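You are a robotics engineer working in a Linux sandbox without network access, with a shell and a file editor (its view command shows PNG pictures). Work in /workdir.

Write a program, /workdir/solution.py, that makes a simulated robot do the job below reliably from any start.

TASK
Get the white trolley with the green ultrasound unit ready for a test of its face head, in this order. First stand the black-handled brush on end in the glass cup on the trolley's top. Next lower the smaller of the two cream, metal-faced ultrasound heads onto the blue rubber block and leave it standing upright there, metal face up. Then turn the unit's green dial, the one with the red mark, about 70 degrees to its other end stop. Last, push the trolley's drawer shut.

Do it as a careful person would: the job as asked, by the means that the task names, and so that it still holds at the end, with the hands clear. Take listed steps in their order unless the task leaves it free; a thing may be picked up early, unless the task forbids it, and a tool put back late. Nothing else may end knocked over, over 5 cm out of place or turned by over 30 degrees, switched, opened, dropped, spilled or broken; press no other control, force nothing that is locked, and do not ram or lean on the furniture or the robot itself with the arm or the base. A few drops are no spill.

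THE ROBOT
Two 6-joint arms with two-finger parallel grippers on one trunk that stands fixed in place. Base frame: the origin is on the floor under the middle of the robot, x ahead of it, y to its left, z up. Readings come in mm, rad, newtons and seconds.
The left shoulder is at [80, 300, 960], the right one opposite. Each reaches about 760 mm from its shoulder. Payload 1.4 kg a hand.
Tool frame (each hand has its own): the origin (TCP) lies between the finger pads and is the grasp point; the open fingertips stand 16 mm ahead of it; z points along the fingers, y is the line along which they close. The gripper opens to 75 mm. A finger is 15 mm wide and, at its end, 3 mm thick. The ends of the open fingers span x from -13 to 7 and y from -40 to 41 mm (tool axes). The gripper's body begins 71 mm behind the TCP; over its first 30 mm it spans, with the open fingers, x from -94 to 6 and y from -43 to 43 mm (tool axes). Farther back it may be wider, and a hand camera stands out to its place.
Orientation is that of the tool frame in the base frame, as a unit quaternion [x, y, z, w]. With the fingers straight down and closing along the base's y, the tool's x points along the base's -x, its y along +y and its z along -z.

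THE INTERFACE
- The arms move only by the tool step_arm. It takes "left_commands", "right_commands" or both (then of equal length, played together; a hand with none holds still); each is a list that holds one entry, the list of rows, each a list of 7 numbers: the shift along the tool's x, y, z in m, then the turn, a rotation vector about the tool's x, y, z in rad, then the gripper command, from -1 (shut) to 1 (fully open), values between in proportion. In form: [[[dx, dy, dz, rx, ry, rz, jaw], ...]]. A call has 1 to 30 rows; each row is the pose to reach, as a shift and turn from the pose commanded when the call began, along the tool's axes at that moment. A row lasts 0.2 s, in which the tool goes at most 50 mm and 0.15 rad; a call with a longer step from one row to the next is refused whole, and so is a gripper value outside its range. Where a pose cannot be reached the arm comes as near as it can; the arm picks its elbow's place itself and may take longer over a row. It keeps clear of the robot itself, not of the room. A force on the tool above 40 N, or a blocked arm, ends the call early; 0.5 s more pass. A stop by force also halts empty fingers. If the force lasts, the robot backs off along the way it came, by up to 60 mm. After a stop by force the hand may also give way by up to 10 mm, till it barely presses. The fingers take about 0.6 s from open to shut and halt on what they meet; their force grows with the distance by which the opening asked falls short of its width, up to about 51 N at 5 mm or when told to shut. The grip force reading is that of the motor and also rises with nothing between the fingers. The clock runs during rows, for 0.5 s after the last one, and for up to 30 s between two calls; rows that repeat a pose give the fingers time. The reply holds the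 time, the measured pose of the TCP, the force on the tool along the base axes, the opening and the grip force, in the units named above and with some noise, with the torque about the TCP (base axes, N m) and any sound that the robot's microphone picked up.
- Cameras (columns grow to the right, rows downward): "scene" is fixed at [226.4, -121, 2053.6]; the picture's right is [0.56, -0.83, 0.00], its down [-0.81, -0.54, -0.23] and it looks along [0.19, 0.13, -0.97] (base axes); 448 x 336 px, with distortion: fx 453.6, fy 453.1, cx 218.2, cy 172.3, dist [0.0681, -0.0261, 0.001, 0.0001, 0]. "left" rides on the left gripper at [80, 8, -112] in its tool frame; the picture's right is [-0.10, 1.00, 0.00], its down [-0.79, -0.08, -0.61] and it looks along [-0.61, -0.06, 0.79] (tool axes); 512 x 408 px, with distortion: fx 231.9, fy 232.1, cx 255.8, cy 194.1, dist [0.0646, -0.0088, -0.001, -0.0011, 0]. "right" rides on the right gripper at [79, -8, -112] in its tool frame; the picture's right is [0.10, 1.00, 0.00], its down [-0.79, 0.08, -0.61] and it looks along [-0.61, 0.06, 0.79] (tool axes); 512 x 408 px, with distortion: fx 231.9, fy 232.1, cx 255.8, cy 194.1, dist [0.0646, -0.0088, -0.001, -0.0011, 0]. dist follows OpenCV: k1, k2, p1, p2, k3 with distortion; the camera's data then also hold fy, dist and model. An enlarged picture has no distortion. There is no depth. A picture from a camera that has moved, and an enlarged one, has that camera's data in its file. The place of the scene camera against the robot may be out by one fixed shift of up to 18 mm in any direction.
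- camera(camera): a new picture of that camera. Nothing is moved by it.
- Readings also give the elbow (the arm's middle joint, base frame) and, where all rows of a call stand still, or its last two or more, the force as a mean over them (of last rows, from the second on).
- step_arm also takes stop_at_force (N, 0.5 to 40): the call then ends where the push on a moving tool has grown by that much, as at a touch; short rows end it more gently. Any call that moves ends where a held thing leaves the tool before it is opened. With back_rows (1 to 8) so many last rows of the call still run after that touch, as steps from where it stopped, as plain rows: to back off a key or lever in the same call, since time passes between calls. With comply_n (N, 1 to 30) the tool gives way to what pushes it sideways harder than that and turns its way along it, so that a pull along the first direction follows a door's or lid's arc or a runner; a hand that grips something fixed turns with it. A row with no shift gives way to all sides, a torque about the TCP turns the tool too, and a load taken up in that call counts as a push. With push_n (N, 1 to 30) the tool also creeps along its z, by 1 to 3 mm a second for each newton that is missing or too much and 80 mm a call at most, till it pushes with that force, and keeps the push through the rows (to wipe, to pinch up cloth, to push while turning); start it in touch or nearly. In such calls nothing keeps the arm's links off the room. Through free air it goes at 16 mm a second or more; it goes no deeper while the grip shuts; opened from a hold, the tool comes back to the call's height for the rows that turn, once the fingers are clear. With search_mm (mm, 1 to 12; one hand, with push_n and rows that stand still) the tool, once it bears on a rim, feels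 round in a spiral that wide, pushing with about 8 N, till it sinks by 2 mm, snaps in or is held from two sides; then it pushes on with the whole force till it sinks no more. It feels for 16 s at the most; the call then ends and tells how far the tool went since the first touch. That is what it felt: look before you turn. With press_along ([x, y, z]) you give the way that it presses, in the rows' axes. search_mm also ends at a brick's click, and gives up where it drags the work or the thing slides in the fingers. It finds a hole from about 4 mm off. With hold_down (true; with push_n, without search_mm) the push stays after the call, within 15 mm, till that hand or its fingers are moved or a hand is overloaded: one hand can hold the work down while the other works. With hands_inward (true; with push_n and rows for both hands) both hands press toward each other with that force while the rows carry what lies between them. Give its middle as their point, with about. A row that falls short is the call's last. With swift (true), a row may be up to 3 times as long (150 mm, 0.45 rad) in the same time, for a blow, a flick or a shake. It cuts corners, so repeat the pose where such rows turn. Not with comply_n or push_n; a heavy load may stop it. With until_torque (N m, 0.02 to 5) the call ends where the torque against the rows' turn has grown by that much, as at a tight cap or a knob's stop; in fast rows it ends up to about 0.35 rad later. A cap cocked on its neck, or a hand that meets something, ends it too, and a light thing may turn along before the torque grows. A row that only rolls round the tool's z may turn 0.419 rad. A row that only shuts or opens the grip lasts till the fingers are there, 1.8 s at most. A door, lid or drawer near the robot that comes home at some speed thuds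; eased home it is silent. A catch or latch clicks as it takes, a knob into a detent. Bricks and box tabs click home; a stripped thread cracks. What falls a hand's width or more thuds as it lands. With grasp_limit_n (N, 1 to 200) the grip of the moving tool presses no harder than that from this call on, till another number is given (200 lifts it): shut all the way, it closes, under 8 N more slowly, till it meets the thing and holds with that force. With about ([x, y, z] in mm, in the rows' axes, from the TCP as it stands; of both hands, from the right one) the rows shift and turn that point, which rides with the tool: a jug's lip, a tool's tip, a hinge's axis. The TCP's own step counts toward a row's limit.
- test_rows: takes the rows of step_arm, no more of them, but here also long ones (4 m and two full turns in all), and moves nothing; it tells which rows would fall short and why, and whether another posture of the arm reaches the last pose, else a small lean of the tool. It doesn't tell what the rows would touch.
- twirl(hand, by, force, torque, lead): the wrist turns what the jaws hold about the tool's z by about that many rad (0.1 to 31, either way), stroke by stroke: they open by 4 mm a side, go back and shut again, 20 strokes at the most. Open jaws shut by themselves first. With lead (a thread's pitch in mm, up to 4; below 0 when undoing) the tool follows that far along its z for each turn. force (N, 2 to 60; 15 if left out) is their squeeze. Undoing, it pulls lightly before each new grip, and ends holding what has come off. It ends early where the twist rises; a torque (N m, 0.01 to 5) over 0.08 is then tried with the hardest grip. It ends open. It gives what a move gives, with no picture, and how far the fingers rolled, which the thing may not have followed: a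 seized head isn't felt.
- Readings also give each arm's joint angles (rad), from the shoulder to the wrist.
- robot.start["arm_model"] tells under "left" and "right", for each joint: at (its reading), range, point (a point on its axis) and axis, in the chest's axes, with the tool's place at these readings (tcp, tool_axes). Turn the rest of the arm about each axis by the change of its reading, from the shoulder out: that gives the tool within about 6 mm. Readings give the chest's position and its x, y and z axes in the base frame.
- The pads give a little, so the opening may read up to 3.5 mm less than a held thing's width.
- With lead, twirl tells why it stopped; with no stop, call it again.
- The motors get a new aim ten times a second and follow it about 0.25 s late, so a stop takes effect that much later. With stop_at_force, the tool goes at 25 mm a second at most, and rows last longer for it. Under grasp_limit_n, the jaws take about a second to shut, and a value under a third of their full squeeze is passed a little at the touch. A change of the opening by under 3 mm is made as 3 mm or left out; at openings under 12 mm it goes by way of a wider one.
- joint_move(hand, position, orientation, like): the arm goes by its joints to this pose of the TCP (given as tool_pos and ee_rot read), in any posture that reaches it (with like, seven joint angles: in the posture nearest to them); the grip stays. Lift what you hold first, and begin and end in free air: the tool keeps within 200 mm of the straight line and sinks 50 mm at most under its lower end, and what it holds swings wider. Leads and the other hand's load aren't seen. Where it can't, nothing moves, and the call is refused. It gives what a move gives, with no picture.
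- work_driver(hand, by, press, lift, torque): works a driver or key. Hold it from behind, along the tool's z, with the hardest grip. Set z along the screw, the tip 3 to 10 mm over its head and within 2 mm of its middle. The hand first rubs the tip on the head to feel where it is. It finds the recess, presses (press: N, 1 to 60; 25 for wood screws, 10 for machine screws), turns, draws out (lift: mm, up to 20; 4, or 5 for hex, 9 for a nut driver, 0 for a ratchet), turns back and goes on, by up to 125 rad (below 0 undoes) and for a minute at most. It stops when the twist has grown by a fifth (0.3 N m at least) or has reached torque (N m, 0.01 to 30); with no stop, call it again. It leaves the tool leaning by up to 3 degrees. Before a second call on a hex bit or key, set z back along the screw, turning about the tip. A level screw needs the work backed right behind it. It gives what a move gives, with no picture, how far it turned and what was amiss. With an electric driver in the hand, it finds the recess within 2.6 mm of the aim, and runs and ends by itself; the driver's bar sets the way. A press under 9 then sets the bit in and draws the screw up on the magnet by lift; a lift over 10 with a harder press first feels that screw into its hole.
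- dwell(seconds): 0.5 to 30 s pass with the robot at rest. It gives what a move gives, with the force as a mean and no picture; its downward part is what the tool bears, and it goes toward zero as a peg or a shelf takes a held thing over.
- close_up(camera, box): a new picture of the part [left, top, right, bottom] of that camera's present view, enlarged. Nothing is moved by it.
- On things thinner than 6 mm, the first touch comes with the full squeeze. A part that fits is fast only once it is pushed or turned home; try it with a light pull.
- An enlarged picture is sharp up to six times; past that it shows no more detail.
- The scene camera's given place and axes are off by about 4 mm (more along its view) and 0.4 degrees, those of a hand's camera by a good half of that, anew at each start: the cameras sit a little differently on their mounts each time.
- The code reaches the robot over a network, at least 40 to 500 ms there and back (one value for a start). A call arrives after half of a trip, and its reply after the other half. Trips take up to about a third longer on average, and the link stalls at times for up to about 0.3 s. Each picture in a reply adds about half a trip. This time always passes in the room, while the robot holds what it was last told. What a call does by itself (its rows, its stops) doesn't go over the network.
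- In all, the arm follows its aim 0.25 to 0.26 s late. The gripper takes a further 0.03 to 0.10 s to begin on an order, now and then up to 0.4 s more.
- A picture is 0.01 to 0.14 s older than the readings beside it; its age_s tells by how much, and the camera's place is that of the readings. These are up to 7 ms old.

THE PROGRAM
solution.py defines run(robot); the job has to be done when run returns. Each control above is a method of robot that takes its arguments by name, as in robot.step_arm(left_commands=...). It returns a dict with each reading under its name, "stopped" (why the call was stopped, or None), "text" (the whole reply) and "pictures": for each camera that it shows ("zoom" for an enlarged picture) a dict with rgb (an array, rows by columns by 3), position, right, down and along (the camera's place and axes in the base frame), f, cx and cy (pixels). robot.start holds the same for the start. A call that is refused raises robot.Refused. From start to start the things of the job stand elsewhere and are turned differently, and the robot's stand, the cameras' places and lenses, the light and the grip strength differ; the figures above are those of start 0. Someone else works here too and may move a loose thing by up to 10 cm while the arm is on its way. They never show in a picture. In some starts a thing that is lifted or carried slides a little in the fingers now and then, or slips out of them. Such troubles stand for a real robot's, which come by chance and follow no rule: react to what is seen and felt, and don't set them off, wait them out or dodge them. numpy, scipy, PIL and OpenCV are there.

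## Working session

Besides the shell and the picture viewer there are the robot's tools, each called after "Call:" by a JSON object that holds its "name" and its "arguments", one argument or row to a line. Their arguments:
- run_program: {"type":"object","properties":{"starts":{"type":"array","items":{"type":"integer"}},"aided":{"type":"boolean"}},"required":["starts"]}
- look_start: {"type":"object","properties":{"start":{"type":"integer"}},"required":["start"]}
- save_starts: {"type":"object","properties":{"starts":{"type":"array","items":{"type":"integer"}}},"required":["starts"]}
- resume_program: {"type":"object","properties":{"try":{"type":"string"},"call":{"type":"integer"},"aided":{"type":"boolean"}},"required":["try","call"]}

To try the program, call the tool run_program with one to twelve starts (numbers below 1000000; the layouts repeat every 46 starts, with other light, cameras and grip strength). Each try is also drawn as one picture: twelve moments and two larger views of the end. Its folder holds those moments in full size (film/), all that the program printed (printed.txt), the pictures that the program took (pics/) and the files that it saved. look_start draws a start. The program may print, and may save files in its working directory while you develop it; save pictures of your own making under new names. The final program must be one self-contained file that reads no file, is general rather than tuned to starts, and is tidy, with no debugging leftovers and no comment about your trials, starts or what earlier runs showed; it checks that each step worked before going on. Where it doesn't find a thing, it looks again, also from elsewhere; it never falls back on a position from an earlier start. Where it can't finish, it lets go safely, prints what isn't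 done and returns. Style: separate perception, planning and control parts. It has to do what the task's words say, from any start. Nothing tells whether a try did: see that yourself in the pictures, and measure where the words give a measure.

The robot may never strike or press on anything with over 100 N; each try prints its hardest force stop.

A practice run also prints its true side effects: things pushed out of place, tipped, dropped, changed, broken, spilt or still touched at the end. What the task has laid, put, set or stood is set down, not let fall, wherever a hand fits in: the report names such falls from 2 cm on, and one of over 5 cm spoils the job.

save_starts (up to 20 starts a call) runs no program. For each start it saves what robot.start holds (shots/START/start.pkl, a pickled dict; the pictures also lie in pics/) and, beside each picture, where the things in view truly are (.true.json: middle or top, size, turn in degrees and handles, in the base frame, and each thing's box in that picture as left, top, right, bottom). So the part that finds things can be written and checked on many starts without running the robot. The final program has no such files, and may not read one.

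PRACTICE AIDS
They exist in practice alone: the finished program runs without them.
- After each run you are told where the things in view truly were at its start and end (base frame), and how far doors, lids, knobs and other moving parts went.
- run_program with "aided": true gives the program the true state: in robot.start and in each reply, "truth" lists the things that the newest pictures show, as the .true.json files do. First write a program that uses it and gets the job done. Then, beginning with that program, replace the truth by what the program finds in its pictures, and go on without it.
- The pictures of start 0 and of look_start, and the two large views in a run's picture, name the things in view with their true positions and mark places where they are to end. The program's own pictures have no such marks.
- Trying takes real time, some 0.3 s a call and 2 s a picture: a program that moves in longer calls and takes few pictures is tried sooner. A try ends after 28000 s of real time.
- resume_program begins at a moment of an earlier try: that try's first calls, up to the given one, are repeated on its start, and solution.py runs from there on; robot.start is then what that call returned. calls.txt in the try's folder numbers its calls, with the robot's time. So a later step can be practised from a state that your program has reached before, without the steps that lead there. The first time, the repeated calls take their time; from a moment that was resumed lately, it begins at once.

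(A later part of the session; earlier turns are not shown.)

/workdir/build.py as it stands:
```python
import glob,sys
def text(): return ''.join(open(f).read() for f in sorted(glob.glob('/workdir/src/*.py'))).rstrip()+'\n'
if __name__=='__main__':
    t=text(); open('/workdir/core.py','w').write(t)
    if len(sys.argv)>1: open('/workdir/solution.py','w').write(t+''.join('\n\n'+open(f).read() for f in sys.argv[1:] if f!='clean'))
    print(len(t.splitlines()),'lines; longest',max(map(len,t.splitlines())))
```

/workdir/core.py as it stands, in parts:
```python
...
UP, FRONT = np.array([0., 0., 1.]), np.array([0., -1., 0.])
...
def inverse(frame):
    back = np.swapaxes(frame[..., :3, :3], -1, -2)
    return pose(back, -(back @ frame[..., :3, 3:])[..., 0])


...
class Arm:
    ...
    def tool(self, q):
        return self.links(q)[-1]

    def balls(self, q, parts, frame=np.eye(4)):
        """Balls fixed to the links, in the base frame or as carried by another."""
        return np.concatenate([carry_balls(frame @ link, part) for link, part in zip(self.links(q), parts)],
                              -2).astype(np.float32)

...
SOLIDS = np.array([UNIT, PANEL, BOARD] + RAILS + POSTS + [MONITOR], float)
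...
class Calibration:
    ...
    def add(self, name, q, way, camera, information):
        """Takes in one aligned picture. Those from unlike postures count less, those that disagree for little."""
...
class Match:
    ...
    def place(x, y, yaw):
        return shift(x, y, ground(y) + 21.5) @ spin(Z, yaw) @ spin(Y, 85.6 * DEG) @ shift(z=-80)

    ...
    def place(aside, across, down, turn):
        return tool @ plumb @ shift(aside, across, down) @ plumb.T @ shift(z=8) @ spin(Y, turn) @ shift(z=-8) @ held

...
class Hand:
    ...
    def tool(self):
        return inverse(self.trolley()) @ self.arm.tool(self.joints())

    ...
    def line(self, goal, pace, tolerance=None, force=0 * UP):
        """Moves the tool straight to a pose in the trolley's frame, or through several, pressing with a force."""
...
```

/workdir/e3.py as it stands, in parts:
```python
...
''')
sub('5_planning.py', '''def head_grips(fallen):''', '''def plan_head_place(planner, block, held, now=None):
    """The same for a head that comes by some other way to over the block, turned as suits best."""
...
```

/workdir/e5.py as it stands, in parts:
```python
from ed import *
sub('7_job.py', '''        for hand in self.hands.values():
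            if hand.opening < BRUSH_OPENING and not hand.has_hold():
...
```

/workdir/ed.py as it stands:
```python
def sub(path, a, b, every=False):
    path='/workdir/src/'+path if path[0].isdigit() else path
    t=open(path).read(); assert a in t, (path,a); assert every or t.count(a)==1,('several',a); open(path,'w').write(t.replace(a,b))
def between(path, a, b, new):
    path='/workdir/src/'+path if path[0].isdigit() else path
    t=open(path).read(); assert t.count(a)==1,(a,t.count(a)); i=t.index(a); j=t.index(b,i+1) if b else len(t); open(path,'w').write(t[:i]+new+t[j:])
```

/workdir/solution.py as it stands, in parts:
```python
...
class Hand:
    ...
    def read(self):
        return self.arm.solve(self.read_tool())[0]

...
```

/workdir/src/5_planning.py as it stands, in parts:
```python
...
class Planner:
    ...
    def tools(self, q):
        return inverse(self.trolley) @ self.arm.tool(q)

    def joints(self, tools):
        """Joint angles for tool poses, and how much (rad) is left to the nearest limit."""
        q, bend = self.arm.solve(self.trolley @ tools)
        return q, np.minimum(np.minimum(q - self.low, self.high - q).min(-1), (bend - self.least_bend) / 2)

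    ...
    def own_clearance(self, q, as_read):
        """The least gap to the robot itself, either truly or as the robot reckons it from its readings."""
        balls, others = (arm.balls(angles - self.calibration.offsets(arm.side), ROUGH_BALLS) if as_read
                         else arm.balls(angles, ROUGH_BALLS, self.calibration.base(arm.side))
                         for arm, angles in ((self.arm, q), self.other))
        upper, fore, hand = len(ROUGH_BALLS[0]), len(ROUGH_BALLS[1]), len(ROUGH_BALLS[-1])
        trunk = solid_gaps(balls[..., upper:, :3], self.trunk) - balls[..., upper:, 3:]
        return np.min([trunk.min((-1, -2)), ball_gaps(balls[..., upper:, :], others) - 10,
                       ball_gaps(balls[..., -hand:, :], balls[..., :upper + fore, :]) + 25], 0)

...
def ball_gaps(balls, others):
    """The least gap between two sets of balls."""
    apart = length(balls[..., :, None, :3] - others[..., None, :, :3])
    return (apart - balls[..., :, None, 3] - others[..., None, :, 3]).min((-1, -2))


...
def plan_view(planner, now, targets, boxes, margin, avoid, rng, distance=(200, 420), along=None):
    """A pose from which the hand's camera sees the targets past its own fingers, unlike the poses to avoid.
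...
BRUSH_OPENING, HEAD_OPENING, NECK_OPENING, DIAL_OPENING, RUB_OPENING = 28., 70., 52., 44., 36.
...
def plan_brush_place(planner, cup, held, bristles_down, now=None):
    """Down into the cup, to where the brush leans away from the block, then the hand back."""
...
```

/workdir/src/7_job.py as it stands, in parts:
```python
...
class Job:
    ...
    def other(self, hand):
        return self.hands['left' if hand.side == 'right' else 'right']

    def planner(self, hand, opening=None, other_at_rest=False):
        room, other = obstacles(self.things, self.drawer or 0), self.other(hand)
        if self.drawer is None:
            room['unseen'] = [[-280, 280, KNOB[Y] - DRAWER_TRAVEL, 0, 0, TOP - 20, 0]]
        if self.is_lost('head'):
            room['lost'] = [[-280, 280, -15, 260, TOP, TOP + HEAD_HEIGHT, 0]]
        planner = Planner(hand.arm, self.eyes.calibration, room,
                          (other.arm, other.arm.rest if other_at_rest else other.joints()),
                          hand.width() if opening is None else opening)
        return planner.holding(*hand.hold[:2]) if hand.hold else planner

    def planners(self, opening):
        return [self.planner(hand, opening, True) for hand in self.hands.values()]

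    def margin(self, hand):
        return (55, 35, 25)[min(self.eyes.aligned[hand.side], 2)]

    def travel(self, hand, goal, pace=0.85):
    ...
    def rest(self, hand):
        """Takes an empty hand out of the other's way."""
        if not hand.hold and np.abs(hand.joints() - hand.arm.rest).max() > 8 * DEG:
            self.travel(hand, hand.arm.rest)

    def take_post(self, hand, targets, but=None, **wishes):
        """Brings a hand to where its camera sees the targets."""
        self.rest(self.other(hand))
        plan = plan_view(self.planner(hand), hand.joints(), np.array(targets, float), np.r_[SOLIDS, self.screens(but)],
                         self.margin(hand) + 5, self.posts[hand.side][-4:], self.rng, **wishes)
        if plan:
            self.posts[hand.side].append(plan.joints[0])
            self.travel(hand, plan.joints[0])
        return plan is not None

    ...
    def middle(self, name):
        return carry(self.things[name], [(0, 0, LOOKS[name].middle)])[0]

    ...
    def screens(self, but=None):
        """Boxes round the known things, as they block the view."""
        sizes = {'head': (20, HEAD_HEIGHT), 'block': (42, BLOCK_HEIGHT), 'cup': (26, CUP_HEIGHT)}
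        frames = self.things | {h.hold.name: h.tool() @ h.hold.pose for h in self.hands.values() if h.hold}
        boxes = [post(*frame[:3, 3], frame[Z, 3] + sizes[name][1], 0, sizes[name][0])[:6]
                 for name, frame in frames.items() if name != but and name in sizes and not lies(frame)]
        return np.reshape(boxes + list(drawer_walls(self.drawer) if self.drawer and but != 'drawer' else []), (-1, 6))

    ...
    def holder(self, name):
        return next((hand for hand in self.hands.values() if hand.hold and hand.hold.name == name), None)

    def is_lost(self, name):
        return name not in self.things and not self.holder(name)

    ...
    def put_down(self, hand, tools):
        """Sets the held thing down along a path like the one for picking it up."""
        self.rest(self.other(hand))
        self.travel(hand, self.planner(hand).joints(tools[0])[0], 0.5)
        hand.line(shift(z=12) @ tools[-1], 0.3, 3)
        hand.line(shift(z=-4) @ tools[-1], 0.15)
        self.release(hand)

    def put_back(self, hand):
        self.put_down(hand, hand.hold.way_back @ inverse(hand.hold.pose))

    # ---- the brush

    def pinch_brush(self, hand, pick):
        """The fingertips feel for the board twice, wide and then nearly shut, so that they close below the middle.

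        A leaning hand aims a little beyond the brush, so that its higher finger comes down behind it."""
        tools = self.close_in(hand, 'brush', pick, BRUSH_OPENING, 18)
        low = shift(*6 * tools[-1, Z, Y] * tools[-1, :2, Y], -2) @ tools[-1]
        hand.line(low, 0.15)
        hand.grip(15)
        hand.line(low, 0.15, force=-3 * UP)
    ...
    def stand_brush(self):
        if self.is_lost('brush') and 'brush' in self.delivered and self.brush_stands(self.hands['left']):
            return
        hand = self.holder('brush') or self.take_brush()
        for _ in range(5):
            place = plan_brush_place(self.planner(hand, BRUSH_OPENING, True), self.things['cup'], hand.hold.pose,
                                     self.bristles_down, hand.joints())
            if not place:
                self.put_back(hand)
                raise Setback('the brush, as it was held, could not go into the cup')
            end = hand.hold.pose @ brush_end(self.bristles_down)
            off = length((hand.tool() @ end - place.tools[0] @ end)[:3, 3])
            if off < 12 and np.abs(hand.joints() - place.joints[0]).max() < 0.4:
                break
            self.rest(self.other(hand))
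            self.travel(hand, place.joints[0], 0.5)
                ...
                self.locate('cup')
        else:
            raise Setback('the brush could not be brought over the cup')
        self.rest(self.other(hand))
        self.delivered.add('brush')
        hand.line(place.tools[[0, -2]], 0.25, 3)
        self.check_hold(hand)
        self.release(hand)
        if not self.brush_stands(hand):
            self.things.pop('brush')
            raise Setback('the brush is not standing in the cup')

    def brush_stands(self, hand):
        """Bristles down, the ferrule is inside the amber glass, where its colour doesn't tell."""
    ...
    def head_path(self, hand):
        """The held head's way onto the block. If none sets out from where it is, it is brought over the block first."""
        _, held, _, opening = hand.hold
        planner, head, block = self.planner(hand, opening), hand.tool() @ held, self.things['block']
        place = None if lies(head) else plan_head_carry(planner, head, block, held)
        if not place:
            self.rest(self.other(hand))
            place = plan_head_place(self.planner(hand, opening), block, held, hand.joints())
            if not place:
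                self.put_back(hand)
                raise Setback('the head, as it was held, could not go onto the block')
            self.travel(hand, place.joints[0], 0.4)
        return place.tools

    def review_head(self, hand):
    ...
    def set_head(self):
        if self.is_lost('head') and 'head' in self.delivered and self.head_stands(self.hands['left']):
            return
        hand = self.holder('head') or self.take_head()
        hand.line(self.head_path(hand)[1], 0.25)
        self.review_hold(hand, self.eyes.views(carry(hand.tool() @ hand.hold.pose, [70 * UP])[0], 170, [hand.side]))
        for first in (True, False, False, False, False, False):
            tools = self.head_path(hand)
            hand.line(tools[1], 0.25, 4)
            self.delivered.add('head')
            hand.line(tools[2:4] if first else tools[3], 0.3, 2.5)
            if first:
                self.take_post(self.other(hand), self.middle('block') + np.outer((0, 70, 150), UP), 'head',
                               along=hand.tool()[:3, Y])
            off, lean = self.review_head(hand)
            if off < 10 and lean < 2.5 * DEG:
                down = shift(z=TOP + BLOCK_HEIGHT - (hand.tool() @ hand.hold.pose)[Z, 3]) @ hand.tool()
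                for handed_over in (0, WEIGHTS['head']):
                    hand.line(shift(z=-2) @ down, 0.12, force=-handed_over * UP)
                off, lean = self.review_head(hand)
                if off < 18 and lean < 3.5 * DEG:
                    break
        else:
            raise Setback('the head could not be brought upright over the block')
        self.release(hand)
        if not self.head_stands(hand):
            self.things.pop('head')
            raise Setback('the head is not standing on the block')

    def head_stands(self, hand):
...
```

View /workdir/runs/027_start203/film/04_178s.png

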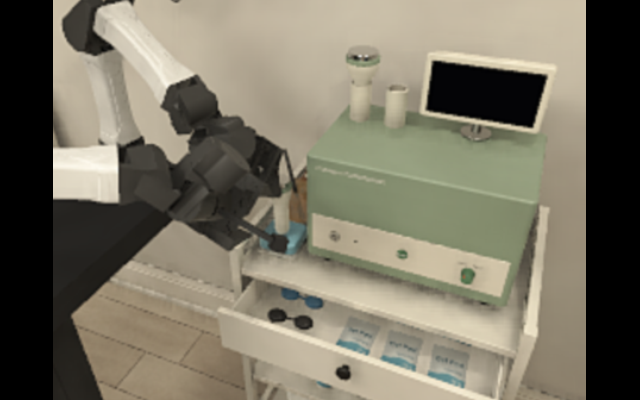

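```bash
cd /workdir && cp -r src src_ctx10 && python - <<'E'
from ed import *
sub('7_job.py', """    def planner(self, hand, opening=None, other_at_rest=False):
""", """    def planner(self, hand, opening=None, other_at=None):
        \"\"\"A planner for things as they are, or with another opening, or with the other arm at other joint angles.\"\"\"
""")
sub('7_job.py', "(other.arm, other.arm.rest if other_at_rest else other.joints()),", "(other.arm, other.joints() if other_at is None else other_at),")
sub('7_job.py', "return [self.planner(hand, opening, True) for hand in self.hands.values()]", "return [self.planner(hand, opening, self.other(hand).arm.rest) for hand in self.hands.values()]")
sub('7_job.py', """    def take_post(self, hand, targets, but=None, **wishes):
        \"\"\"Brings a hand to where its camera sees the targets.\"\"\"
        self.rest(self.other(hand))
        plan = plan_view(self.planner(hand), hand.joints(), np.array(targets, float), np.r_[SOLIDS, self.screens(but)],
                         self.margin(hand) + 5, self.posts[hand.side][-4:], self.rng, **wishes)
""", """    def take_post(self, hand, targets, but=None, other_at=None, **wishes):
        \"\"\"Brings a hand to where its camera sees the targets, clear of where the other arm is or is going to be.\"\"\"
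        self.rest(self.other(hand))
        plan = plan_view(self.planner(hand, None, other_at), hand.joints(), np.array(targets, float),
                         np.r_[SOLIDS, self.screens(but)], self.margin(hand) + 5, self.posts[hand.side][-4:],
                         self.rng, **wishes)
""")
sub('7_job.py', """            place = plan_brush_place(self.planner(hand, BRUSH_OPENING, True), self.things['cup'], hand.hold.pose,
                                     self.bristles_down, hand.joints())
""", """            place = plan_brush_place(self.planner(hand, BRUSH_OPENING, self.other(hand).arm.rest), self.things['cup'],
                                     hand.hold.pose, self.bristles_down, hand.joints())
""")
sub('7_job.py', """    def put_back(self, hand):
        self.put_down(hand, hand.hold.way_back @ inverse(hand.hold.pose))
""", """    def put_back(self, hand):
        self.delivered.discard(hand.hold.name)
        self.put_down(hand, hand.hold.way_back @ inverse(hand.hold.pose))

    def has_arrived(self, name, hand):
        \"\"\"Whether a thing that left the fingers at or near its goal stands there; if not, it counts as lost.\"\"\"
        if self.holder(name) or name not in self.delivered:
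            return False
        if not (self.brush_stands if name == 'brush' else self.head_stands)(hand):
            self.delivered.discard(name)
            self.things.pop(name, None)
        return name in self.delivered
""")
sub('7_job.py', """        if self.is_lost('brush') and 'brush' in self.delivered and self.brush_stands(self.hands['left']):
""", """        if self.has_arrived('brush', self.hands['left']):
""")
sub('7_job.py', """        if not self.brush_stands(hand):
            self.things.pop('brush')
""", """        if not self.has_arrived('brush', hand):
""")
sub('7_job.py', """        if self.is_lost('head') and 'head' in self.delivered and self.head_stands(self.hands['left']):
""", """        if self.has_arrived('head', self.hands['left']):
""")
sub('7_job.py', """        if not self.head_stands(hand):
            self.things.pop('head')
""", """        if not self.has_arrived('head', hand):
""")
sub('7_job.py', """            self.travel(hand, place.joints[0], 0.4)
        return place.tools
""", """            self.travel(hand, place.joints[0], 0.4)
        return place
""")
sub('7_job.py', "hand.line(self.head_path(hand)[1], 0.25)", "hand.line(self.head_path(hand).tools[1], 0.25)")
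sub('7_job.py', """            tools = self.head_path(hand)
            hand.line(tools[1], 0.25, 4)
            self.delivered.add('head')
            hand.line(tools[2:4] if first else tools[3], 0.3, 2.5)
            if first:
                self.take_post(self.other(hand), self.middle('block') + np.outer((0, 70, 150), UP), 'head',
                               along=hand.tool()[:3, Y])
""", """            place = self.head_path(hand)
            hand.line(place.tools[1], 0.25, 4)
            self.delivered.add('head')
            hand.line(place.tools[2 if first else 3:4], 0.3, 2.5)
            if first:
                self.take_post(self.other(hand), self.middle('block') + np.outer((0, 70, 150), UP), 'head',
                               place.joints[3:], along=hand.tool()[:3, Y])
""")
sub('5_planning.py', "ball_gaps(balls[..., upper:, :], others) - 10,", "ball_gaps(balls[..., upper:, :], others.reshape(-1, 4)) - 10,")
E
cat mk.sh; cat inject*.py 2>/dev/null | head -80; ls
```

```text
#!/bin/bash
# usage: mk.sh mode...  -> solution.py with harness and the given self-made mishaps
python build.py harness.py
if [ $# -gt 0 ]; then echo "_MODES = '$*'.split()" >> solution.py; cat inject.py >> solution.py; fi
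# ---------------- dev only: self-made mishaps, to test the recoveries
_done = set()
def _once(k):
    if k in _done or k not in _MODES: return False
    _done.add(k); _log('INJECT', k); return True
def _let_go(job, hand):
    hand.grip(min(hand.width() + 20, 75)); hand.line(hand.tool() @ shift(z=-25), .3); hand.grip(0); job.check_hold(hand)
_pb = Job.pinch_brush
def _pinch(job, hand, pick):
    _pb(job, hand, pick)
    if _once('drawer'):
        b = hand.tool() @ hand.hold.pose @ shift(z=87)
        hand.line(shift(y=-60 - b[Y, 3]) @ hand.tool(), .3); _let_go(job, hand)
    if _once('carry'):
        hand.line(shift(z=40, y=15) @ hand.tool(), .3); _let_go(job, hand)
Job.pinch_brush = _pinch
_tb = Job.take_brush
def _take(job):
    if _once('under'):
        b = job.locate('brush')
        plan, hand = job.choose('brush', [plan_brush_drag(p, b) for p in job.planners(0)])
        job.start_on(hand, plan, 0); hand.line(plan.tools[1], .25, 2)
        dy = 60 - carry(b, [(0, 0, 87)])[0, Y]
        hand.line(shift(y=-25) @ plan.tools[2], .2); hand.line(shift(y=-25, z=-11) @ plan.tools[2], .2)
        hand.line(shift(y=dy - 11, z=-11) @ plan.tools[2], .12); hand.line(plan.tools[0], .3)
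    return _tb(job)
Job.take_brush = _take
_hp = Job.head_path
_cnt = [0]
def _head_path(job, hand):
    _cnt[0] += 1
    if _cnt[0] == 2 and _once('head'): _let_go(job, hand)
    if _cnt[0] == 2 and _once('topple'):
        h = hand.tool() @ hand.hold.pose
        goal = shift(h[0, 3] + 10, 18, 775) @ spin(Y, 24 * DEG) @ pose(h[:3, :3]) @ inverse(hand.hold.pose)
        hand.line(goal, .3); _let_go(job, hand)
    return _hp(job, hand)
Job.head_path = _head_path
_gr = Job.grasp
def _grasp(job, hand, name, tools, opening):
    if name == 'head' and _once('slide'): hand.line(shift(z=21) @ tools[-1], .2, 2.5)
    return _gr(job, hand, name, tools, opening)
Job.grasp = _grasp
a.txt
b.txt
build.py
cal
cams.pkl
core.py
core_old.py
drawer.txt
e1.py
e2.py
e3.py
e4.py
e5.py
ed.py
fitbody.py
fits2.pkl
harness.py
hyper.npy
inject.py
kin.py
lg.sh
log.txt
mk.sh
o1.txt
o2.txt
old
pics
plan0.py
prep.pkl
probe.py
replay.py
runs
shorts.py
shots
show.py
solution.py
src
src_ctx10
src_ctx4
src_ctx5
src_ctx6
src_ctx7
src_ctx8
src_ctx9
start0
stitched.pkl
t1.py
t10.py
t11.py
t12.py
t13.py
t14.py
t15.py
t16.py
t16b.py
t17.py
t18.py
t19.py
t2.py
t20.py
t21.py
t22.py
t23.py
t24.py
t25.py
t26.py
t27.py
t28.py
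t29.py
t3.py
t30.py
t31.py
t32.py
t33.py
t34.py
t34a.log
t34b.log
t35.py
t36.py
t37.py
t38.py
t39.py
t4.py
t40.py
t41.py
t42.py
t43.py
t44.py
t45.py
t46.py
t47.py
t5.py
t50.py
t51.py
t52.py
t53.py
t54.py
t55.py
t6.py
t7.py
t8.py
t9.py
tmp
tools.py
view.png
vis0.py
x0.pkl
x1.pkl
x10.pkl
x11.pkl
x12.pkl
x13.pkl
x2.pkl
x3.pkl
x4.pkl
x5.pkl
x6.pkl
x7.pkl
x8.pkl
x9.pkl
```

```bash
cd /workdir && cat src/4_things.py
```

```text
# ======================================================================================================================
# Perception: the things, found by matching coloured shapes
# ======================================================================================================================

def ramp(value, none, full):
    return np.clip((value - none) / (full - none), 0, 1)


class View:
    """A picture whose camera pose is known, read as how well each pixel fits each named tint."""

    def __init__(self, picture, camera, white=None):
        picture.pose, self.picture, self.eye = camera, picture, camera[:3, 3]
        self.rays = picture.rays(np.dstack(np.meshgrid(*[np.arange(n) for n in picture.size])), camera)
        entry = ray_entry(self.eye, self.rays, SOLIDS)
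        solid, depth = entry.argmin(-1), entry.min(-1)
        shown = depth < picture.cover
        self.depth = np.minimum(picture.cover, depth).astype(np.float32)
        self.before_unit = (shown & (solid == 0)).astype(np.float32)
        pale = picture.colour[shown & (solid >= 1) & (solid <= 4)]
        if white is None or len(pale) > 2000:
            pale = pale if len(pale) > 100 else picture.colour.reshape(-1, 3)
            white = np.median(pale[pale[:, 0] >= np.percentile(pale[:, 0], 60)], 0)
        self.white, self.tints = white, {}

    def behind(self, boxes):
        """The same view, with what lies behind these boxes left out."""
        view = copy.copy(self)
        if len(boxes):
            view.depth = np.minimum(self.depth, ray_entry(self.eye, self.rays, boxes).min(-1)).astype(np.float32)
        return view

    def tint(self, name):
        if name not in self.tints:
            light, green, blue = np.moveaxis(self.picture.colour - self.white, 2, 0)
            tinged = ramp(green, .025, .06)
            self.tints[name] = {
                'plain': lambda: (1 - tinged) * ramp(np.abs(blue + .02), .2, .1) * ramp(light, -1.2, -.8),
                'sage': lambda: tinged * ramp(np.abs(blue), .2, .1),
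                'blue': lambda: ramp(blue, .12, .26),
                'amber': lambda: ramp(blue, -.1, -.2) * ramp(green, -.035, -.01) * ramp(light, -.2, -.4),
                'clear': lambda: 1 - self.tint('amber'),
                'gold': lambda: ramp(blue, -.15, -.32) * ramp(green, .025, .055),
                'hair': lambda: ramp(blue, -.06, -.14) * ramp(light, -.8, -.5),
                'dark': lambda: ramp(self.hollows(light), .15, .55) * (1 - tinged) * ramp(blue, -.45, -.25),
                'black': lambda: ramp(light, -.5, -1.),
                'pale': lambda: 1 - self.tint('black'),
                'red': lambda: ramp(blue, -.15, -.4) * ramp(green, .12, .04)}[name]().astype(np.float32)
        return self.tints[name]

    def hollows(self, light):
        """How much darker each pixel is than its surroundings, for things up to a finger wide."""
        near = np.percentile(self.depth[self.depth > 0], 10)
        size = int(np.clip(26 * self.picture.f / near, 7, 90)) | 1
        return cv2.morphologyEx(light, cv2.MORPH_BLACKHAT, np.ones((size, size), np.uint8))

    def compare(self, patches, poses, most):
        """Per pose and patch: area that faces the camera, area in view, area of the right tint, and evidence."""
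        eyes, sums = carry(inverse(poses), [self.eye]), []
        for name, points, normals, area in patches:
            stride = max(round(sum(len(patch[1]) for patch in patches) / most), 1)
            points, normals = points[::stride], normals[::stride]
            pixels, depth = self.picture.project(points, inverse(poses) @ self.picture.pose)
            front = np.maximum((normals * unit(eyes - points)).sum(-1), 0) * area * stride
            shown = front * (sample(self.depth, pixels, False) > depth - 6) * (depth > 20)
            right = shown * sample(self.tint(name), pixels)
            telling = float(name != 'clear')
            if name in ('sage', 'plain'):
                before_unit = sample(self.before_unit, pixels)
                telling = 1 - before_unit if name == 'sage' else before_unit
            sums.append([front.sum(-1), shown.sum(-1), right.sum(-1), (right * (1 + telling) - shown).sum(-1)])
        return np.array(sums)

    def trace(self, outline, poses):
        """Per pose: the length of the outline in view, and how much of it has an edge of the picture along it."""
        points, tangents, lengths = outline.seen_from(carry(inverse(poses), [self.eye]))
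        cameras = inverse(poses) @ self.picture.pose
        pixels, depth = self.picture.project(points, cameras)
        across = unit(self.picture.project(points + tangents, cameras)[0] - pixels)[..., ::-1] * (1, -1)
        for side in (-3.5, 3.5):
            lengths = lengths * (sample(self.depth, pixels + side * across, False) > depth - 8) * (depth > 20)
        sharp = 0
        for gap in (1, 3):
            inner, outer = (sample(self.picture.colour, pixels + side * across) for side in (-gap, gap))
            step = length((inner - outer) * np.float32([1, 3, 1.5]))
            sharp = sharp + step / (step + 0.12) / 2
        return np.array([lengths.sum(-1), (lengths * sharp).sum(-1)])

    def evidence(self, shape, poses, most):
        total = self.compare(shape.patches, poses, most)[:, 3].sum(0)
        return total + np.array([-9, 30]) @ self.trace(shape.outline, poses) if shape.outline else total


class Match:
    """The pose of a shape that best explains some views, out of a family of poses.

    With near, the search sets out from that pose alone. Reluctance tells how much more evidence a pose needs."""

    def __init__(self, views, shape, place, candidates, steps, rng, near=None, reluctance=lambda *values: 0):
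        def evidence(values, most):
            parts = np.array_split(values, len(values) * (most + 400) // 400000 + 1)
            found = [weights @ [view.evidence(shape, place(*part.T), most) for view in views] for part in parts]
            return np.concatenate(found) - reluctance(*values.T)

        bounds = candidates.min(0) - np.multiply(steps, 3), candidates.max(0) + np.multiply(steps, 3)
        if near is not None:
            apart = length(carry(place(*candidates.T) - near, [0 * UP, 100 * UP])).max(1)
            candidates = candidates[apart < apart.min() + 16]
        middle = place(*candidates.T)[:, :3, 3].mean(0)
        weights = np.array([1 / (1 + (length(view.eye - middle) / 350) ** 2) for view in views])
        scores, results = evidence(candidates, 250), []
        while len(results) < 3 and scores.max() > -np.inf:
            values = candidates[scores.argmax()]
            scores[(np.abs(candidates - values) < 3.5 * np.array(steps)).all(1)] = -np.inf
            spread = np.diag(np.square(steps, dtype=float))
            for _ in range(2 + 2 * len(steps)):
                tries = np.clip(rng.multivariate_normal(values, spread, 30 * len(steps) + 10), *bounds)
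                better = tries[np.argsort(-evidence(tries, 1000))[:2 * len(steps) + 3]] - values
                values, spread = values + better.mean(0), 0.3 * spread + 0.7 * better.T @ better / len(better)
            results.append((evidence(values[None], 5000)[0], values))
        self.score, self.values = max(results, key=lambda result: result[0])
        self.pose = place(*self.values)
        sums = np.array([view.compare(shape.patches, self.pose[None], 5000)[..., 0] for view in views])
        tints = np.array([patch[0] for patch in shape.patches])
        front, shown, right = np.stack([sums[:, tints == name, :3].sum(1) for name in dict.fromkeys(tints)], 1).T
        self.shown = (shown / (front + 1e-6)).max(1)
        self.fit = right @ weights / (shown @ weights + 1e-6)
        if shape.outline:
            shown, sharp = np.array([view.trace(shape.outline, self.pose[None])[:, 0] for view in views]).T
            self.shown = np.r_[self.shown, shown.max() / 400]
            self.fit = np.r_[self.fit, sharp @ weights / (shown @ weights + 1e-6)]

    def sure(self, shown, fit):
        """Whether enough of each tint and of the outline is in view, and enough of that looks right."""
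        return bool((self.shown >= shown).all() and (self.fit >= fit).all())


def standing(x, y, yaw=0., z=TOP):
    return shift(x, y, z) @ spin(Z, yaw)


def free_spots(step, radius):
    """Places on the trolley's top, beside or before the unit, for the middle of a thing."""
    spots = grid(np.arange(BOARD[0], BOARD[1], step), np.arange(BOARD[2], BOARD[3], step))
    return spots[(spots[:, X] < UNIT[0] - radius) | (spots[:, Y] < UNIT[2] - radius)]


def find_head(views, rng, near=None, z=TOP):
    return Match(views, HEAD, lambda x, y: standing(x, y, 0., z), free_spots(5, 15), (4, 4), rng, near)


def find_fallen_head(views, rng, near=None):
    def place(x, y, yaw):
        return shift(x, y, ground(y) + 21.5) @ spin(Z, yaw) @ spin(Y, 85.6 * DEG) @ shift(z=-80)

    spots = np.r_[free_spots(12, 15), grid(np.arange(-220, 221, 12), np.arange(-176, -16, 12))]
    candidates = np.concatenate([np.c_[spots, np.full(len(spots), yaw * DEG)] for yaw in range(0, 360, 15)])
    return Match(views, HEAD, place, candidates, (6, 6, 8 * DEG), rng, near)


def find_cup(views, rng, near=None):
    return Match(views, CUP, standing, free_spots(8, 25), (6, 6), rng, near)


def find_block(views, rng, near=None):
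    spots = free_spots(10, 35)
    candidates = np.concatenate([np.c_[spots, np.full(len(spots), yaw * DEG)] for yaw in (-30, 0, 30)])
    return Match(views, BLOCK, standing, candidates, (7, 7, 10 * DEG), rng, near)


def lying_brush(x, y, yaw):
    """The brush with its ferrule over a point and its bristles pointing that way."""
    z = ground(y - (FERRULE - BRUSH_LENGTH / 2) * np.sin(yaw)) + 5
    return shift(x, y, z) @ spin(Z, yaw) @ spin(Y, np.pi / 2) @ shift(z=-FERRULE)


def gold_rays(view):
    """Rays from the camera to the largest golden patches."""
    _, _, stats, middles = cv2.connectedComponentsWithStats((view.tint('gold') > .5).astype(np.uint8))
    largest = 1 + np.argsort(-stats[1:, cv2.CC_STAT_AREA])[:8]
    return view.picture.rays(middles[largest], view.picture.pose)


def find_lying_brush(views, rng, near=None):
    spots = [view.eye + ray * (z + 5 - view.eye[Z]) / ray[Z]
             for view in views for ray in gold_rays(view) if ray[Z] < 0 for z in (TOP, TRAY)]
    spots = [spot for spot in spots if spot[Z] > TOP or spot[Y] < 25] or [(0, 0)]
    candidates = np.array([(*spot[:2], yaw * DEG) for spot in spots for yaw in range(0, 360, 2)])
    return Match(views, BRUSH, lying_brush, candidates, (3, 3, 2 * DEG), rng, near)


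def find_held(views, shape, tool, held, rng):
    """A thing between the fingers, which may have pivoted on the pads and slid along them, mainly downward."""
    def place(aside, across, down, turn):
        return tool @ plumb @ shift(aside, across, down) @ plumb.T @ shift(z=8) @ spin(Y, turn) @ shift(z=-8) @ held

    def reluctance(aside, across, down, turn):
        return 5 * aside ** 2 + 12 * across ** 2 + 8 * np.abs(down) + 12 * np.abs(turn) / DEG

    plumb = spin(Y, np.arctan2(-tool[Z, X], -tool[Z, Z]))
    candidates = grid(np.arange(-8, 9, 4), [0], np.arange(-16, 41, 4), np.arange(-30, 31, 3) * DEG)
    return Match(views, shape, place, candidates, (3, 1, 3, 2 * DEG), rng, reluctance=reluctance)


def find_standing_brush(views, cup, bristles_down, rng):
    """The brush from a point of the cup's floor up through a point of its mouth."""
    def inside(x, y, z, radius):
        pull = radius / np.maximum(np.hypot(x, y), radius)
        return vectors(x * pull, y * pull, z)

    def place(x, y, mouth_x, mouth_y):
        foot, mouth = inside(x, y, CUP_FLOOR + 2, 27), inside(mouth_x, mouth_y, CUP_HEIGHT, 31)
        return cup @ facing(foot, mouth - foot, (1, 0, 0)) @ brush_end(bristles_down)

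    x, y, around = grid(*[np.arange(-24, 25, 8)] * 2, np.arange(0, 360, 10) * DEG).T
    candidates = np.c_[x, y, 26 * np.cos(around), 26 * np.sin(around)][np.hypot(x, y) < 28]
    return Match(views, BRUSH, place, candidates, (5, 5, 3, 3), rng)


def brush_end(bristles_down):
    """The brush's frame moved to the end that goes into the cup."""
    return shift(z=BRUSH_LENGTH) @ spin(X, np.pi) if bristles_down else np.eye(4)


def on_front(point, turn=0.):
    """A frame on the trolley's front: z toward the viewer, y up and then turned clockwise."""
    return pose(place=point) @ spin(X, np.pi / 2) @ spin(Z, -turn)


def find_mark(views):
    """How far clockwise from upright the dial's red mark points, by the most frontal view that shows all of it."""
    for view in sorted(views, key=lambda view: -unit(DIAL - view.eye)[Y]):
        sight = unit(DIAL - view.eye)
        depth = (DIAL[Y] - view.eye[Y]) / np.maximum(view.rays[..., Y], 1e-3)
        spots = view.eye + view.rays * depth[..., None] - DIAL
        red = (view.tint('red') > .5) & (length(spots) < 25) & (view.depth > depth - 15)
        if sight[Y] > 0.2 and red.sum() > 20:
            smear = MARK_HEIGHT * sight[[X, Z]] / sight[Y]
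            squares, axes = np.linalg.eigh(12 * np.cov(spots[red][:, [X, Z]].T) - np.outer(smear, smear))
            if squares[0] < 4.5 ** 2 and 7 ** 2 < squares[1] < 13 ** 2:
                return np.arctan(axes[0, 1] / axes[1, 1])
    return None


def find_drawer(views, rng):
    return Match(views, DRAWER_KNOB, lambda out: on_front(KNOB - vectors(0, out, 0)),
                 grid(np.arange(-6, DRAWER_TRAVEL, 2)), [2], rng)
```

```bash
cd /workdir && ./mk.sh slide && python -c "import ast;ast.parse(open('solution.py').read())" && awk 'length>120' src/*.py
```

```text
2145 lines; longest 120
```

Call:
{"name": "run_program", "arguments": {
  "starts": [203,245,246,211,212,213],
  "aided": true
}}

```text
start 203: the program ran to its end; ended at 98 s after 40 calls; force stops 0; side effects: none; picture: runs/028_start203/film.png
truly, at the start (base frame, mm): mask brush middle [697.0, 275.0, 770.0], turned 0.0 degrees; stick cup middle [410.0, 465.0, 810.0], turned -90.0 degrees; face ultrasound head middle [542.0, 278.0, 834.0], turned 23.0 degrees; test block middle [420.0, 360.0, 783.0], turned -90.0 degrees; ultrasound unit head dial middle [820.0, 314.0, 853.0], turned to 0.0 degrees (shut 0.0, open 70.0); white trolley drawer middle [650.0, 264.0, 671.0], slid to 100.0 (shut 0.0, open 270.0); ultrasound unit power button middle [555.0, 323.0, 857.0], slid to -0.0 (shut 0.0, open 2.0); eye shield middle [479.0, 324.0, 654.0], turned -4.0 degrees; lip wands box middle [415.0, 560.0, 796.0], turned 0.0 degrees; eye shield middle [481.0, 256.0, 654.0], turned 4.0 degrees; ultrasound unit start button middle [695.0, 323.0, 857.0], slid to -0.0 (shut 0.0, open 2.0); body ultrasound head middle [535.0, 510.0, 1106.0], turned -90.0 degrees; gel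 pad sachet middle [634.0, 259.0, 651.0], turned -1.0 degrees; gel pad sachet middle [635.0, 394.0, 651.0], turned -1.0 degrees; ultrasound unit middle [695.0, 455.0, 979.0], turned 0.0 degrees; skin prep bottle middle [405.0, 375.0, 481.0], turned -42.0 degrees
truly, at the end (base frame, mm): mask brush middle [793.0, 274.0, 770.0], turned 0.0 degrees; stick cup middle [410.0, 465.0, 810.0], turned -90.0 degrees; face ultrasound head middle [542.0, 278.0, 834.0], turned 23.0 degrees; test block middle [420.0, 360.0, 783.0], turned -90.0 degrees; ultrasound unit head dial middle [820.0, 314.0, 853.0], turned to 0.0 degrees (shut 0.0, open 70.0); white trolley drawer middle [650.0, 264.0, 671.0], slid to 100.0 (shut 0.0, open 270.0); body ultrasound head middle [535.0, 510.0, 1106.0], turned -90.0 degrees; lip wands box middle [415.0, 560.0, 796.0], turned 0.0 degrees; ultrasound unit power button middle [555.0, 323.0, 857.0], slid to -0.0 (shut 0.0, open 2.0)
truly, parts that move: ultrasound unit head dial turns from 0 (shut) to 70 (open) degrees: 0 at the start, 0 to 0 on the way, 0 at the end; white trolley drawer slides from 0 (shut) to 270 (open) mm: 100 at the start, 100 to 100 on the way, 100 at the end; ultrasound unit power button slides from 0 (shut) to 2 (open) mm: -0 at the start, -0 to -0 on the way, -0 at the end; ultrasound unit start button slides from 0 (shut) to 2 (open) mm: -0 at the start, -0 to -0 on the way, -0 at the end
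Setback: the brush is not where it was
Stopped: the brush is out of reach. Not done: stand the brush in the cup; set the face head on the block; turn the dial; shut the drawer; see that it all still holds
calls 40 pics 23 141s

start 245: the program ran to its end; ended at 324 s after 139 calls; force stops 0; side effects: none; picture: runs/028_start245/film.png
truly, at the start (base frame, mm): mask brush middle [607.0, 326.0, 770.0], turned -2.0 degrees; stick cup middle [387.0, 527.0, 810.0], turned 88.0 degrees; face ultrasound head middle [384.0, 322.0, 834.0], turned 179.0 degrees; test block middle [370.0, 410.0, 783.0], turned -90.0 degrees; ultrasound unit head dial middle [770.0, 364.0, 853.0], turned to 0.0 degrees (shut 0.0, open 70.0); white trolley drawer middle [600.0, 314.0, 671.0], slid to 100.0 (shut 0.0, open 270.0); ultrasound unit power button middle [505.0, 373.0, 857.0], slid to -0.0 (shut 0.0, open 2.0); eye shield middle [431.0, 306.0, 654.0], turned 4.0 degrees; eye shield middle [429.0, 374.0, 654.0], turned -4.0 degrees; eye shield middle [430.0, 446.0, 654.0], turned 3.0 degrees; lip wands box middle [365.0, 610.0, 796.0], turned 0.0 degrees; ultrasound unit start button middle [645.0, 373.0, 857.0], slid to -0.0 (shut 0.0, open 2.0); gel pad sachet middle [584.0, 309.0, 651.0], turned -1.0 degrees; gel pad sachet middle [585.0, 444.0, 651.0], turned -1.0 degrees; body ultrasound head middle [485.0, 560.0, 1106.0], turned -90.0 degrees; ultrasound unit middle [645.0, 505.0, 979.0], turned 0.0 degrees
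truly, at the end (base frame, mm): mask brush middle [407.0, 522.0, 853.0], turned 174.0 degrees; stick cup middle [387.0, 527.0, 810.0], turned 88.0 degrees; face ultrasound head middle [371.0, 410.0, 870.0], turned 179.0 degrees; test block middle [370.0, 410.0, 783.0], turned -90.0 degrees; ultrasound unit head dial middle [770.0, 364.0, 853.0], turned to 69.6 degrees (shut 0.0, open 70.0); white trolley drawer middle [600.0, 414.0, 671.0], slid to -0.0 (shut 0.0, open 270.0); body ultrasound head middle [485.0, 560.0, 1106.0], turned -90.0 degrees; ultrasound unit power button middle [505.0, 373.0, 857.0], slid to -0.0 (shut 0.0, open 2.0); lip wands box middle [365.0, 610.0, 796.0], turned 0.0 degrees; ultrasound unit middle [645.0, 505.0, 979.0], turned 0.0 degrees; eye shield middle [431.0, 419.0, 654.0], turned 4.0 degrees; ultrasound unit start button middle [645.0, 373.0, 857.0], slid to -0.0 (shut 0.0, open 2.0); eye shield middle [429.0, 486.0, 654.0], turned -4.0 degrees
truly, parts that move: ultrasound unit head dial turns from 0 (shut) to 70 (open) degrees: 0 at the start, 0 to 70 on the way, 69.6 at the end; white trolley drawer slides from 0 (shut) to 270 (open) mm: 100 at the start, -0 to 100 on the way, -0 at the end; ultrasound unit power button slides from 0 (shut) to 2 (open) mm: -0 at the start, -0 to -0 on the way, -0 at the end; ultrasound unit start button slides from 0 (shut) to 2 (open) mm: -0 at the start, -0 to -0 on the way, -0 at the end
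The job is done.
calls 139 pics 61 437s

start 246: the program ran to its end; ended at 307 s after 174 calls; force stops 0; side effects: none; picture: runs/028_start246/film.png
truly, at the start (base frame, mm): mask brush middle [647.0, 325.0, 770.0], turned 0.0 degrees; stick cup middle [351.0, 517.0, 810.0], turned 151.0 degrees; face ultrasound head middle [410.0, 325.0, 834.0], turned -90.0 degrees; test block middle [370.0, 410.0, 783.0], turned -90.0 degrees; ultrasound unit head dial middle [770.0, 364.0, 853.0], turned to 0.0 degrees (shut 0.0, open 70.0); white trolley drawer middle [600.0, 314.0, 671.0], slid to 100.0 (shut 0.0, open 270.0); ultrasound unit power button middle [505.0, 373.0, 857.0], slid to -0.0 (shut 0.0, open 2.0); eye shield middle [431.0, 306.0, 654.0], turned 4.0 degrees; eye shield middle [429.0, 374.0, 654.0], turned -4.0 degrees; lip wands box middle [365.0, 610.0, 796.0], turned 0.0 degrees; ultrasound unit start button middle [645.0, 373.0, 857.0], slid to -0.0 (shut 0.0, open 2.0); gel pad sachet middle [584.0, 309.0, 651.0], turned -1.0 degrees; ultrasound unit middle [645.0, 505.0, 979.0], turned 0.0 degrees; body ultrasound head middle [485.0, 560.0, 1106.0], turned -90.0 degrees; skin prep bottle middle [355.0, 425.0, 481.0], turned -42.0 degrees; gel pad sachet middle [679.0, 308.0, 651.0], turned 3.0 degrees
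truly, at the end (base frame, mm): mask brush middle [335.0, 526.0, 850.0], turned -30.0 degrees; stick cup middle [351.0, 517.0, 810.0], turned 151.0 degrees; face ultrasound head middle [373.0, 409.0, 870.0], turned -105.0 degrees; test block middle [370.0, 410.0, 783.0], turned -90.0 degrees; ultrasound unit head dial middle [770.0, 364.0, 853.0], turned to 69.9 degrees (shut 0.0, open 70.0); white trolley drawer middle [600.0, 414.0, 671.0], slid to -0.0 (shut 0.0, open 270.0); body ultrasound head middle [485.0, 560.0, 1106.0], turned -90.0 degrees; ultrasound unit power button middle [505.0, 373.0, 857.0], slid to -0.0 (shut 0.0, open 2.0); lip wands box middle [365.0, 610.0, 796.0], turned 0.0 degrees; ultrasound unit middle [645.0, 505.0, 979.0], turned 0.0 degrees; ultrasound unit start button middle [645.0, 373.0, 857.0], slid to -0.0 (shut 0.0, open 2.0); eye shield middle [431.0, 418.0, 654.0], turned 2.0 degrees; eye shield middle [429.0, 485.0, 654.0], turned -3.0 degrees
truly, parts that move: ultrasound unit head dial turns from 0 (shut) to 70 (open) degrees: 0 at the start, 0 to 70 on the way, 69.9 at the end; white trolley drawer slides from 0 (shut) to 270 (open) mm: 100 at the start, -0 to 100 on the way, -0 at the end; ultrasound unit power button slides from 0 (shut) to 2 (open) mm: -0 at the start, -0 to -0 on the way, -0 at the end; ultrasound unit start button slides from 0 (shut) to 2 (open) mm: -0 at the start, -0 to -0 on the way, -0 at the end
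The job is done.
calls 174 pics 85 449s

start 211: the program ran to its end; ended at 273 s after 126 calls; force stops 0; side effects: none; picture: runs/028_start211/film.png
truly, at the start (base frame, mm): mask brush middle [561.0, -92.0, 770.0], turned -59.0 degrees; stick cup middle [488.0, 249.0, 810.0], turned -162.0 degrees; face ultrasound head middle [378.0, 81.0, 834.0], turned -135.0 degrees; test block middle [410.0, 170.0, 783.0], turned -135.0 degrees; ultrasound unit head dial middle [660.0, -146.0, 853.0], turned to 0.0 degrees (shut 0.0, open 70.0); white trolley drawer middle [505.0, -61.0, 671.0], slid to 100.0 (shut 0.0, open 270.0); lip wands box middle [548.0, 315.0, 796.0], turned -45.0 degrees; ultrasound unit power button middle [479.0, 48.0, 857.0], slid to -0.0 (shut 0.0, open 2.0); eye shield middle [426.0, 103.0, 654.0], turned -49.0 degrees; ultrasound unit start button middle [578.0, -51.0, 857.0], slid to -0.0 (shut 0.0, open 2.0); ultrasound unit cord middle [687.0, 326.0, 763.0]; body ultrasound head middle [598.0, 194.0, 1106.0], turned -135.0 degrees; gel pad sachet middle [556.0, -120.0, 651.0], turned -42.0 degrees; eye shield middle [379.0, 53.0, 654.0], turned -41.0 degrees; gel pad sachet middle [624.0, -188.0, 651.0], turned -42.0 degrees; gel pad sachet middle [489.0, -53.0, 651.0], turned -46.0 degrees
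truly, at the end (base frame, mm): mask brush middle [509.0, 248.0, 853.0], turned -10.0 degrees; stick cup middle [488.0, 249.0, 810.0], turned -162.0 degrees; face ultrasound head middle [412.0, 166.0, 870.0], turned -150.0 degrees; test block middle [410.0, 170.0, 783.0], turned -135.0 degrees; ultrasound unit head dial middle [660.0, -146.0, 853.0], turned to 69.6 degrees (shut 0.0, open 70.0); white trolley drawer middle [576.0, 10.0, 671.0], slid to 0.0 (shut 0.0, open 270.0); lip wands box middle [548.0, 315.0, 796.0], turned -45.0 degrees; body ultrasound head middle [598.0, 194.0, 1106.0], turned -135.0 degrees
truly, parts that move: ultrasound unit head dial turns from 0 (shut) to 70 (open) degrees: 0 at the start, 0 to 70 on the way, 69.6 at the end; white trolley drawer slides from 0 (shut) to 270 (open) mm: 100 at the start, 0 to 100 on the way, 0 at the end; ultrasound unit power button slides from 0 (shut) to 2 (open) mm: -0 at the start, -0 to -0 on the way, -0 at the end; ultrasound unit start button slides from 0 (shut) to 2 (open) mm: -0 at the start, -0 to -0 on the way, -0 at the end
The job is done.
calls 126 pics 63 382s

start 212: the program ran to its end; ended at 261 s after 143 calls; force stops 0; side effects: none; picture: runs/028_start212/film.png
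truly, at the start (base frame, mm): mask brush middle [617.0, -157.0, 770.0], turned -45.0 degrees; stick cup middle [548.0, 180.0, 810.0], turned -135.0 degrees; face ultrasound head middle [517.0, -53.0, 834.0], turned -118.0 degrees; test block middle [481.0, 99.0, 783.0], turned -135.0 degrees; ultrasound unit head dial middle [731.0, -217.0, 853.0], turned to 0.0 degrees (shut 0.0, open 70.0); white trolley drawer middle [576.0, -131.0, 671.0], slid to 100.0 (shut 0.0, open 270.0); lip wands box middle [619.0, 244.0, 796.0], turned -45.0 degrees; ultrasound unit start button middle [649.0, -122.0, 857.0], slid to -0.0 (shut 0.0, open 2.0); ultrasound unit power button middle [550.0, -23.0, 857.0], slid to -0.0 (shut 0.0, open 2.0); gel pad sachet middle [560.0, -124.0, 651.0], turned -46.0 degrees; gel pad sachet middle [627.0, -191.0, 651.0], turned -42.0 degrees; eye shield middle [450.0, -18.0, 654.0], turned -41.0 degrees; eye shield middle [497.0, 32.0, 654.0], turned -49.0 degrees; gel pad sachet middle [695.0, -259.0, 651.0], turned -42.0 degrees; ultrasound unit cord middle [758.0, 255.0, 763.0]; body ultrasound head middle [668.0, 124.0, 1106.0], turned -135.0 degrees
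truly, at the end (base frame, mm): mask brush middle [559.0, 197.0, 850.0], turned 45.0 degrees; stick cup middle [548.0, 181.0, 810.0], turned -135.0 degrees; face ultrasound head middle [478.0, 101.0, 870.0], turned -133.0 degrees; test block middle [481.0, 99.0, 783.0], turned -135.0 degrees; ultrasound unit head dial middle [731.0, -217.0, 853.0], turned to 69.7 degrees (shut 0.0, open 70.0); white trolley drawer middle [646.0, -61.0, 671.0], slid to 0.0 (shut 0.0, open 270.0)
truly, parts that move: ultrasound unit head dial turns from 0 (shut) to 70 (open) degrees: 0 at the start, 0 to 70 on the way, 69.7 at the end; white trolley drawer slides from 0 (shut) to 270 (open) mm: 100 at the start, 0 to 100 on the way, 0 at the end; ultrasound unit start button slides from 0 (shut) to 2 (open) mm: -0 at the start, -0 to -0 on the way, -0 at the end; ultrasound unit power button slides from 0 (shut) to 2 (open) mm: -0 at the start, -0 to -0 on the way, -0 at the end
The job is done.
calls 143 pics 72 388s

start 213: the program ran to its end; ended at 262 s after 116 calls; force stops 0; side effects: none; picture: runs/028_start213/film.png
truly, at the start (base frame, mm): mask brush middle [566.0, -125.0, 770.0], turned 134.0 degrees; stick cup middle [484.0, 242.0, 810.0], turned -122.0 degrees; face ultrasound head middle [335.0, 116.0, 834.0], turned -135.0 degrees; test block middle [410.0, 170.0, 783.0], turned -135.0 degrees; ultrasound unit head dial middle [660.0, -146.0, 853.0], turned to 0.0 degrees (shut 0.0, open 70.0); white trolley drawer middle [505.0, -61.0, 671.0], slid to 100.0 (shut 0.0, open 270.0); lip wands box middle [548.0, 315.0, 796.0], turned -45.0 degrees; eye shield middle [426.0, 103.0, 654.0], turned -49.0 degrees; ultrasound unit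 start button middle [578.0, -51.0, 857.0], slid to -0.0 (shut 0.0, open 2.0); body ultrasound head middle [598.0, 194.0, 1106.0], turned -135.0 degrees; gel pad sachet middle [556.0, -120.0, 651.0], turned -42.0 degrees; eye shield middle [379.0, 53.0, 654.0], turned -41.0 degrees; gel pad sachet middle [624.0, -188.0, 651.0], turned -42.0 degrees; gel pad sachet middle [489.0, -53.0, 651.0], turned -46.0 degrees; ultrasound unit middle [672.0, 42.0, 979.0], turned -45.0 degrees; gel pad sachet middle [586.0, 41.0, 651.0], turned -46.0 degrees
truly, at the end (base frame, mm): mask brush middle [481.0, 260.0, 850.0], turned 108.0 degrees; stick cup middle [484.0, 242.0, 810.0], turned -122.0 degrees; face ultrasound head middle [412.0, 168.0, 870.0], turned -135.0 degrees; test block middle [410.0, 170.0, 783.0], turned -135.0 degrees; ultrasound unit head dial middle [660.0, -146.0, 853.0], turned to 70.0 degrees (shut 0.0, open 70.0); white trolley drawer middle [576.0, 10.0, 671.0], slid to 0.0 (shut 0.0, open 270.0); lip wands box middle [548.0, 315.0, 796.0], turned -45.0 degrees
truly, parts that move: ultrasound unit head dial turns from 0 (shut) to 70 (open) degrees: 0 at the start, 0 to 70 on the way, 70 at the end; white trolley drawer slides from 0 (shut) to 270 (open) mm: 100 at the start, 0 to 100 on the way, 0 at the end; ultrasound unit start button slides from 0 (shut) to 2 (open) mm: -0 at the start, -0 to -0 on the way, -0 at the end; ultrasound unit power button slides from 0 (shut) to 2 (open) mm: -0 at the start, -0 to -0 on the way, -0 at the end
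The job is done.
calls 116 pics 57 360s
```

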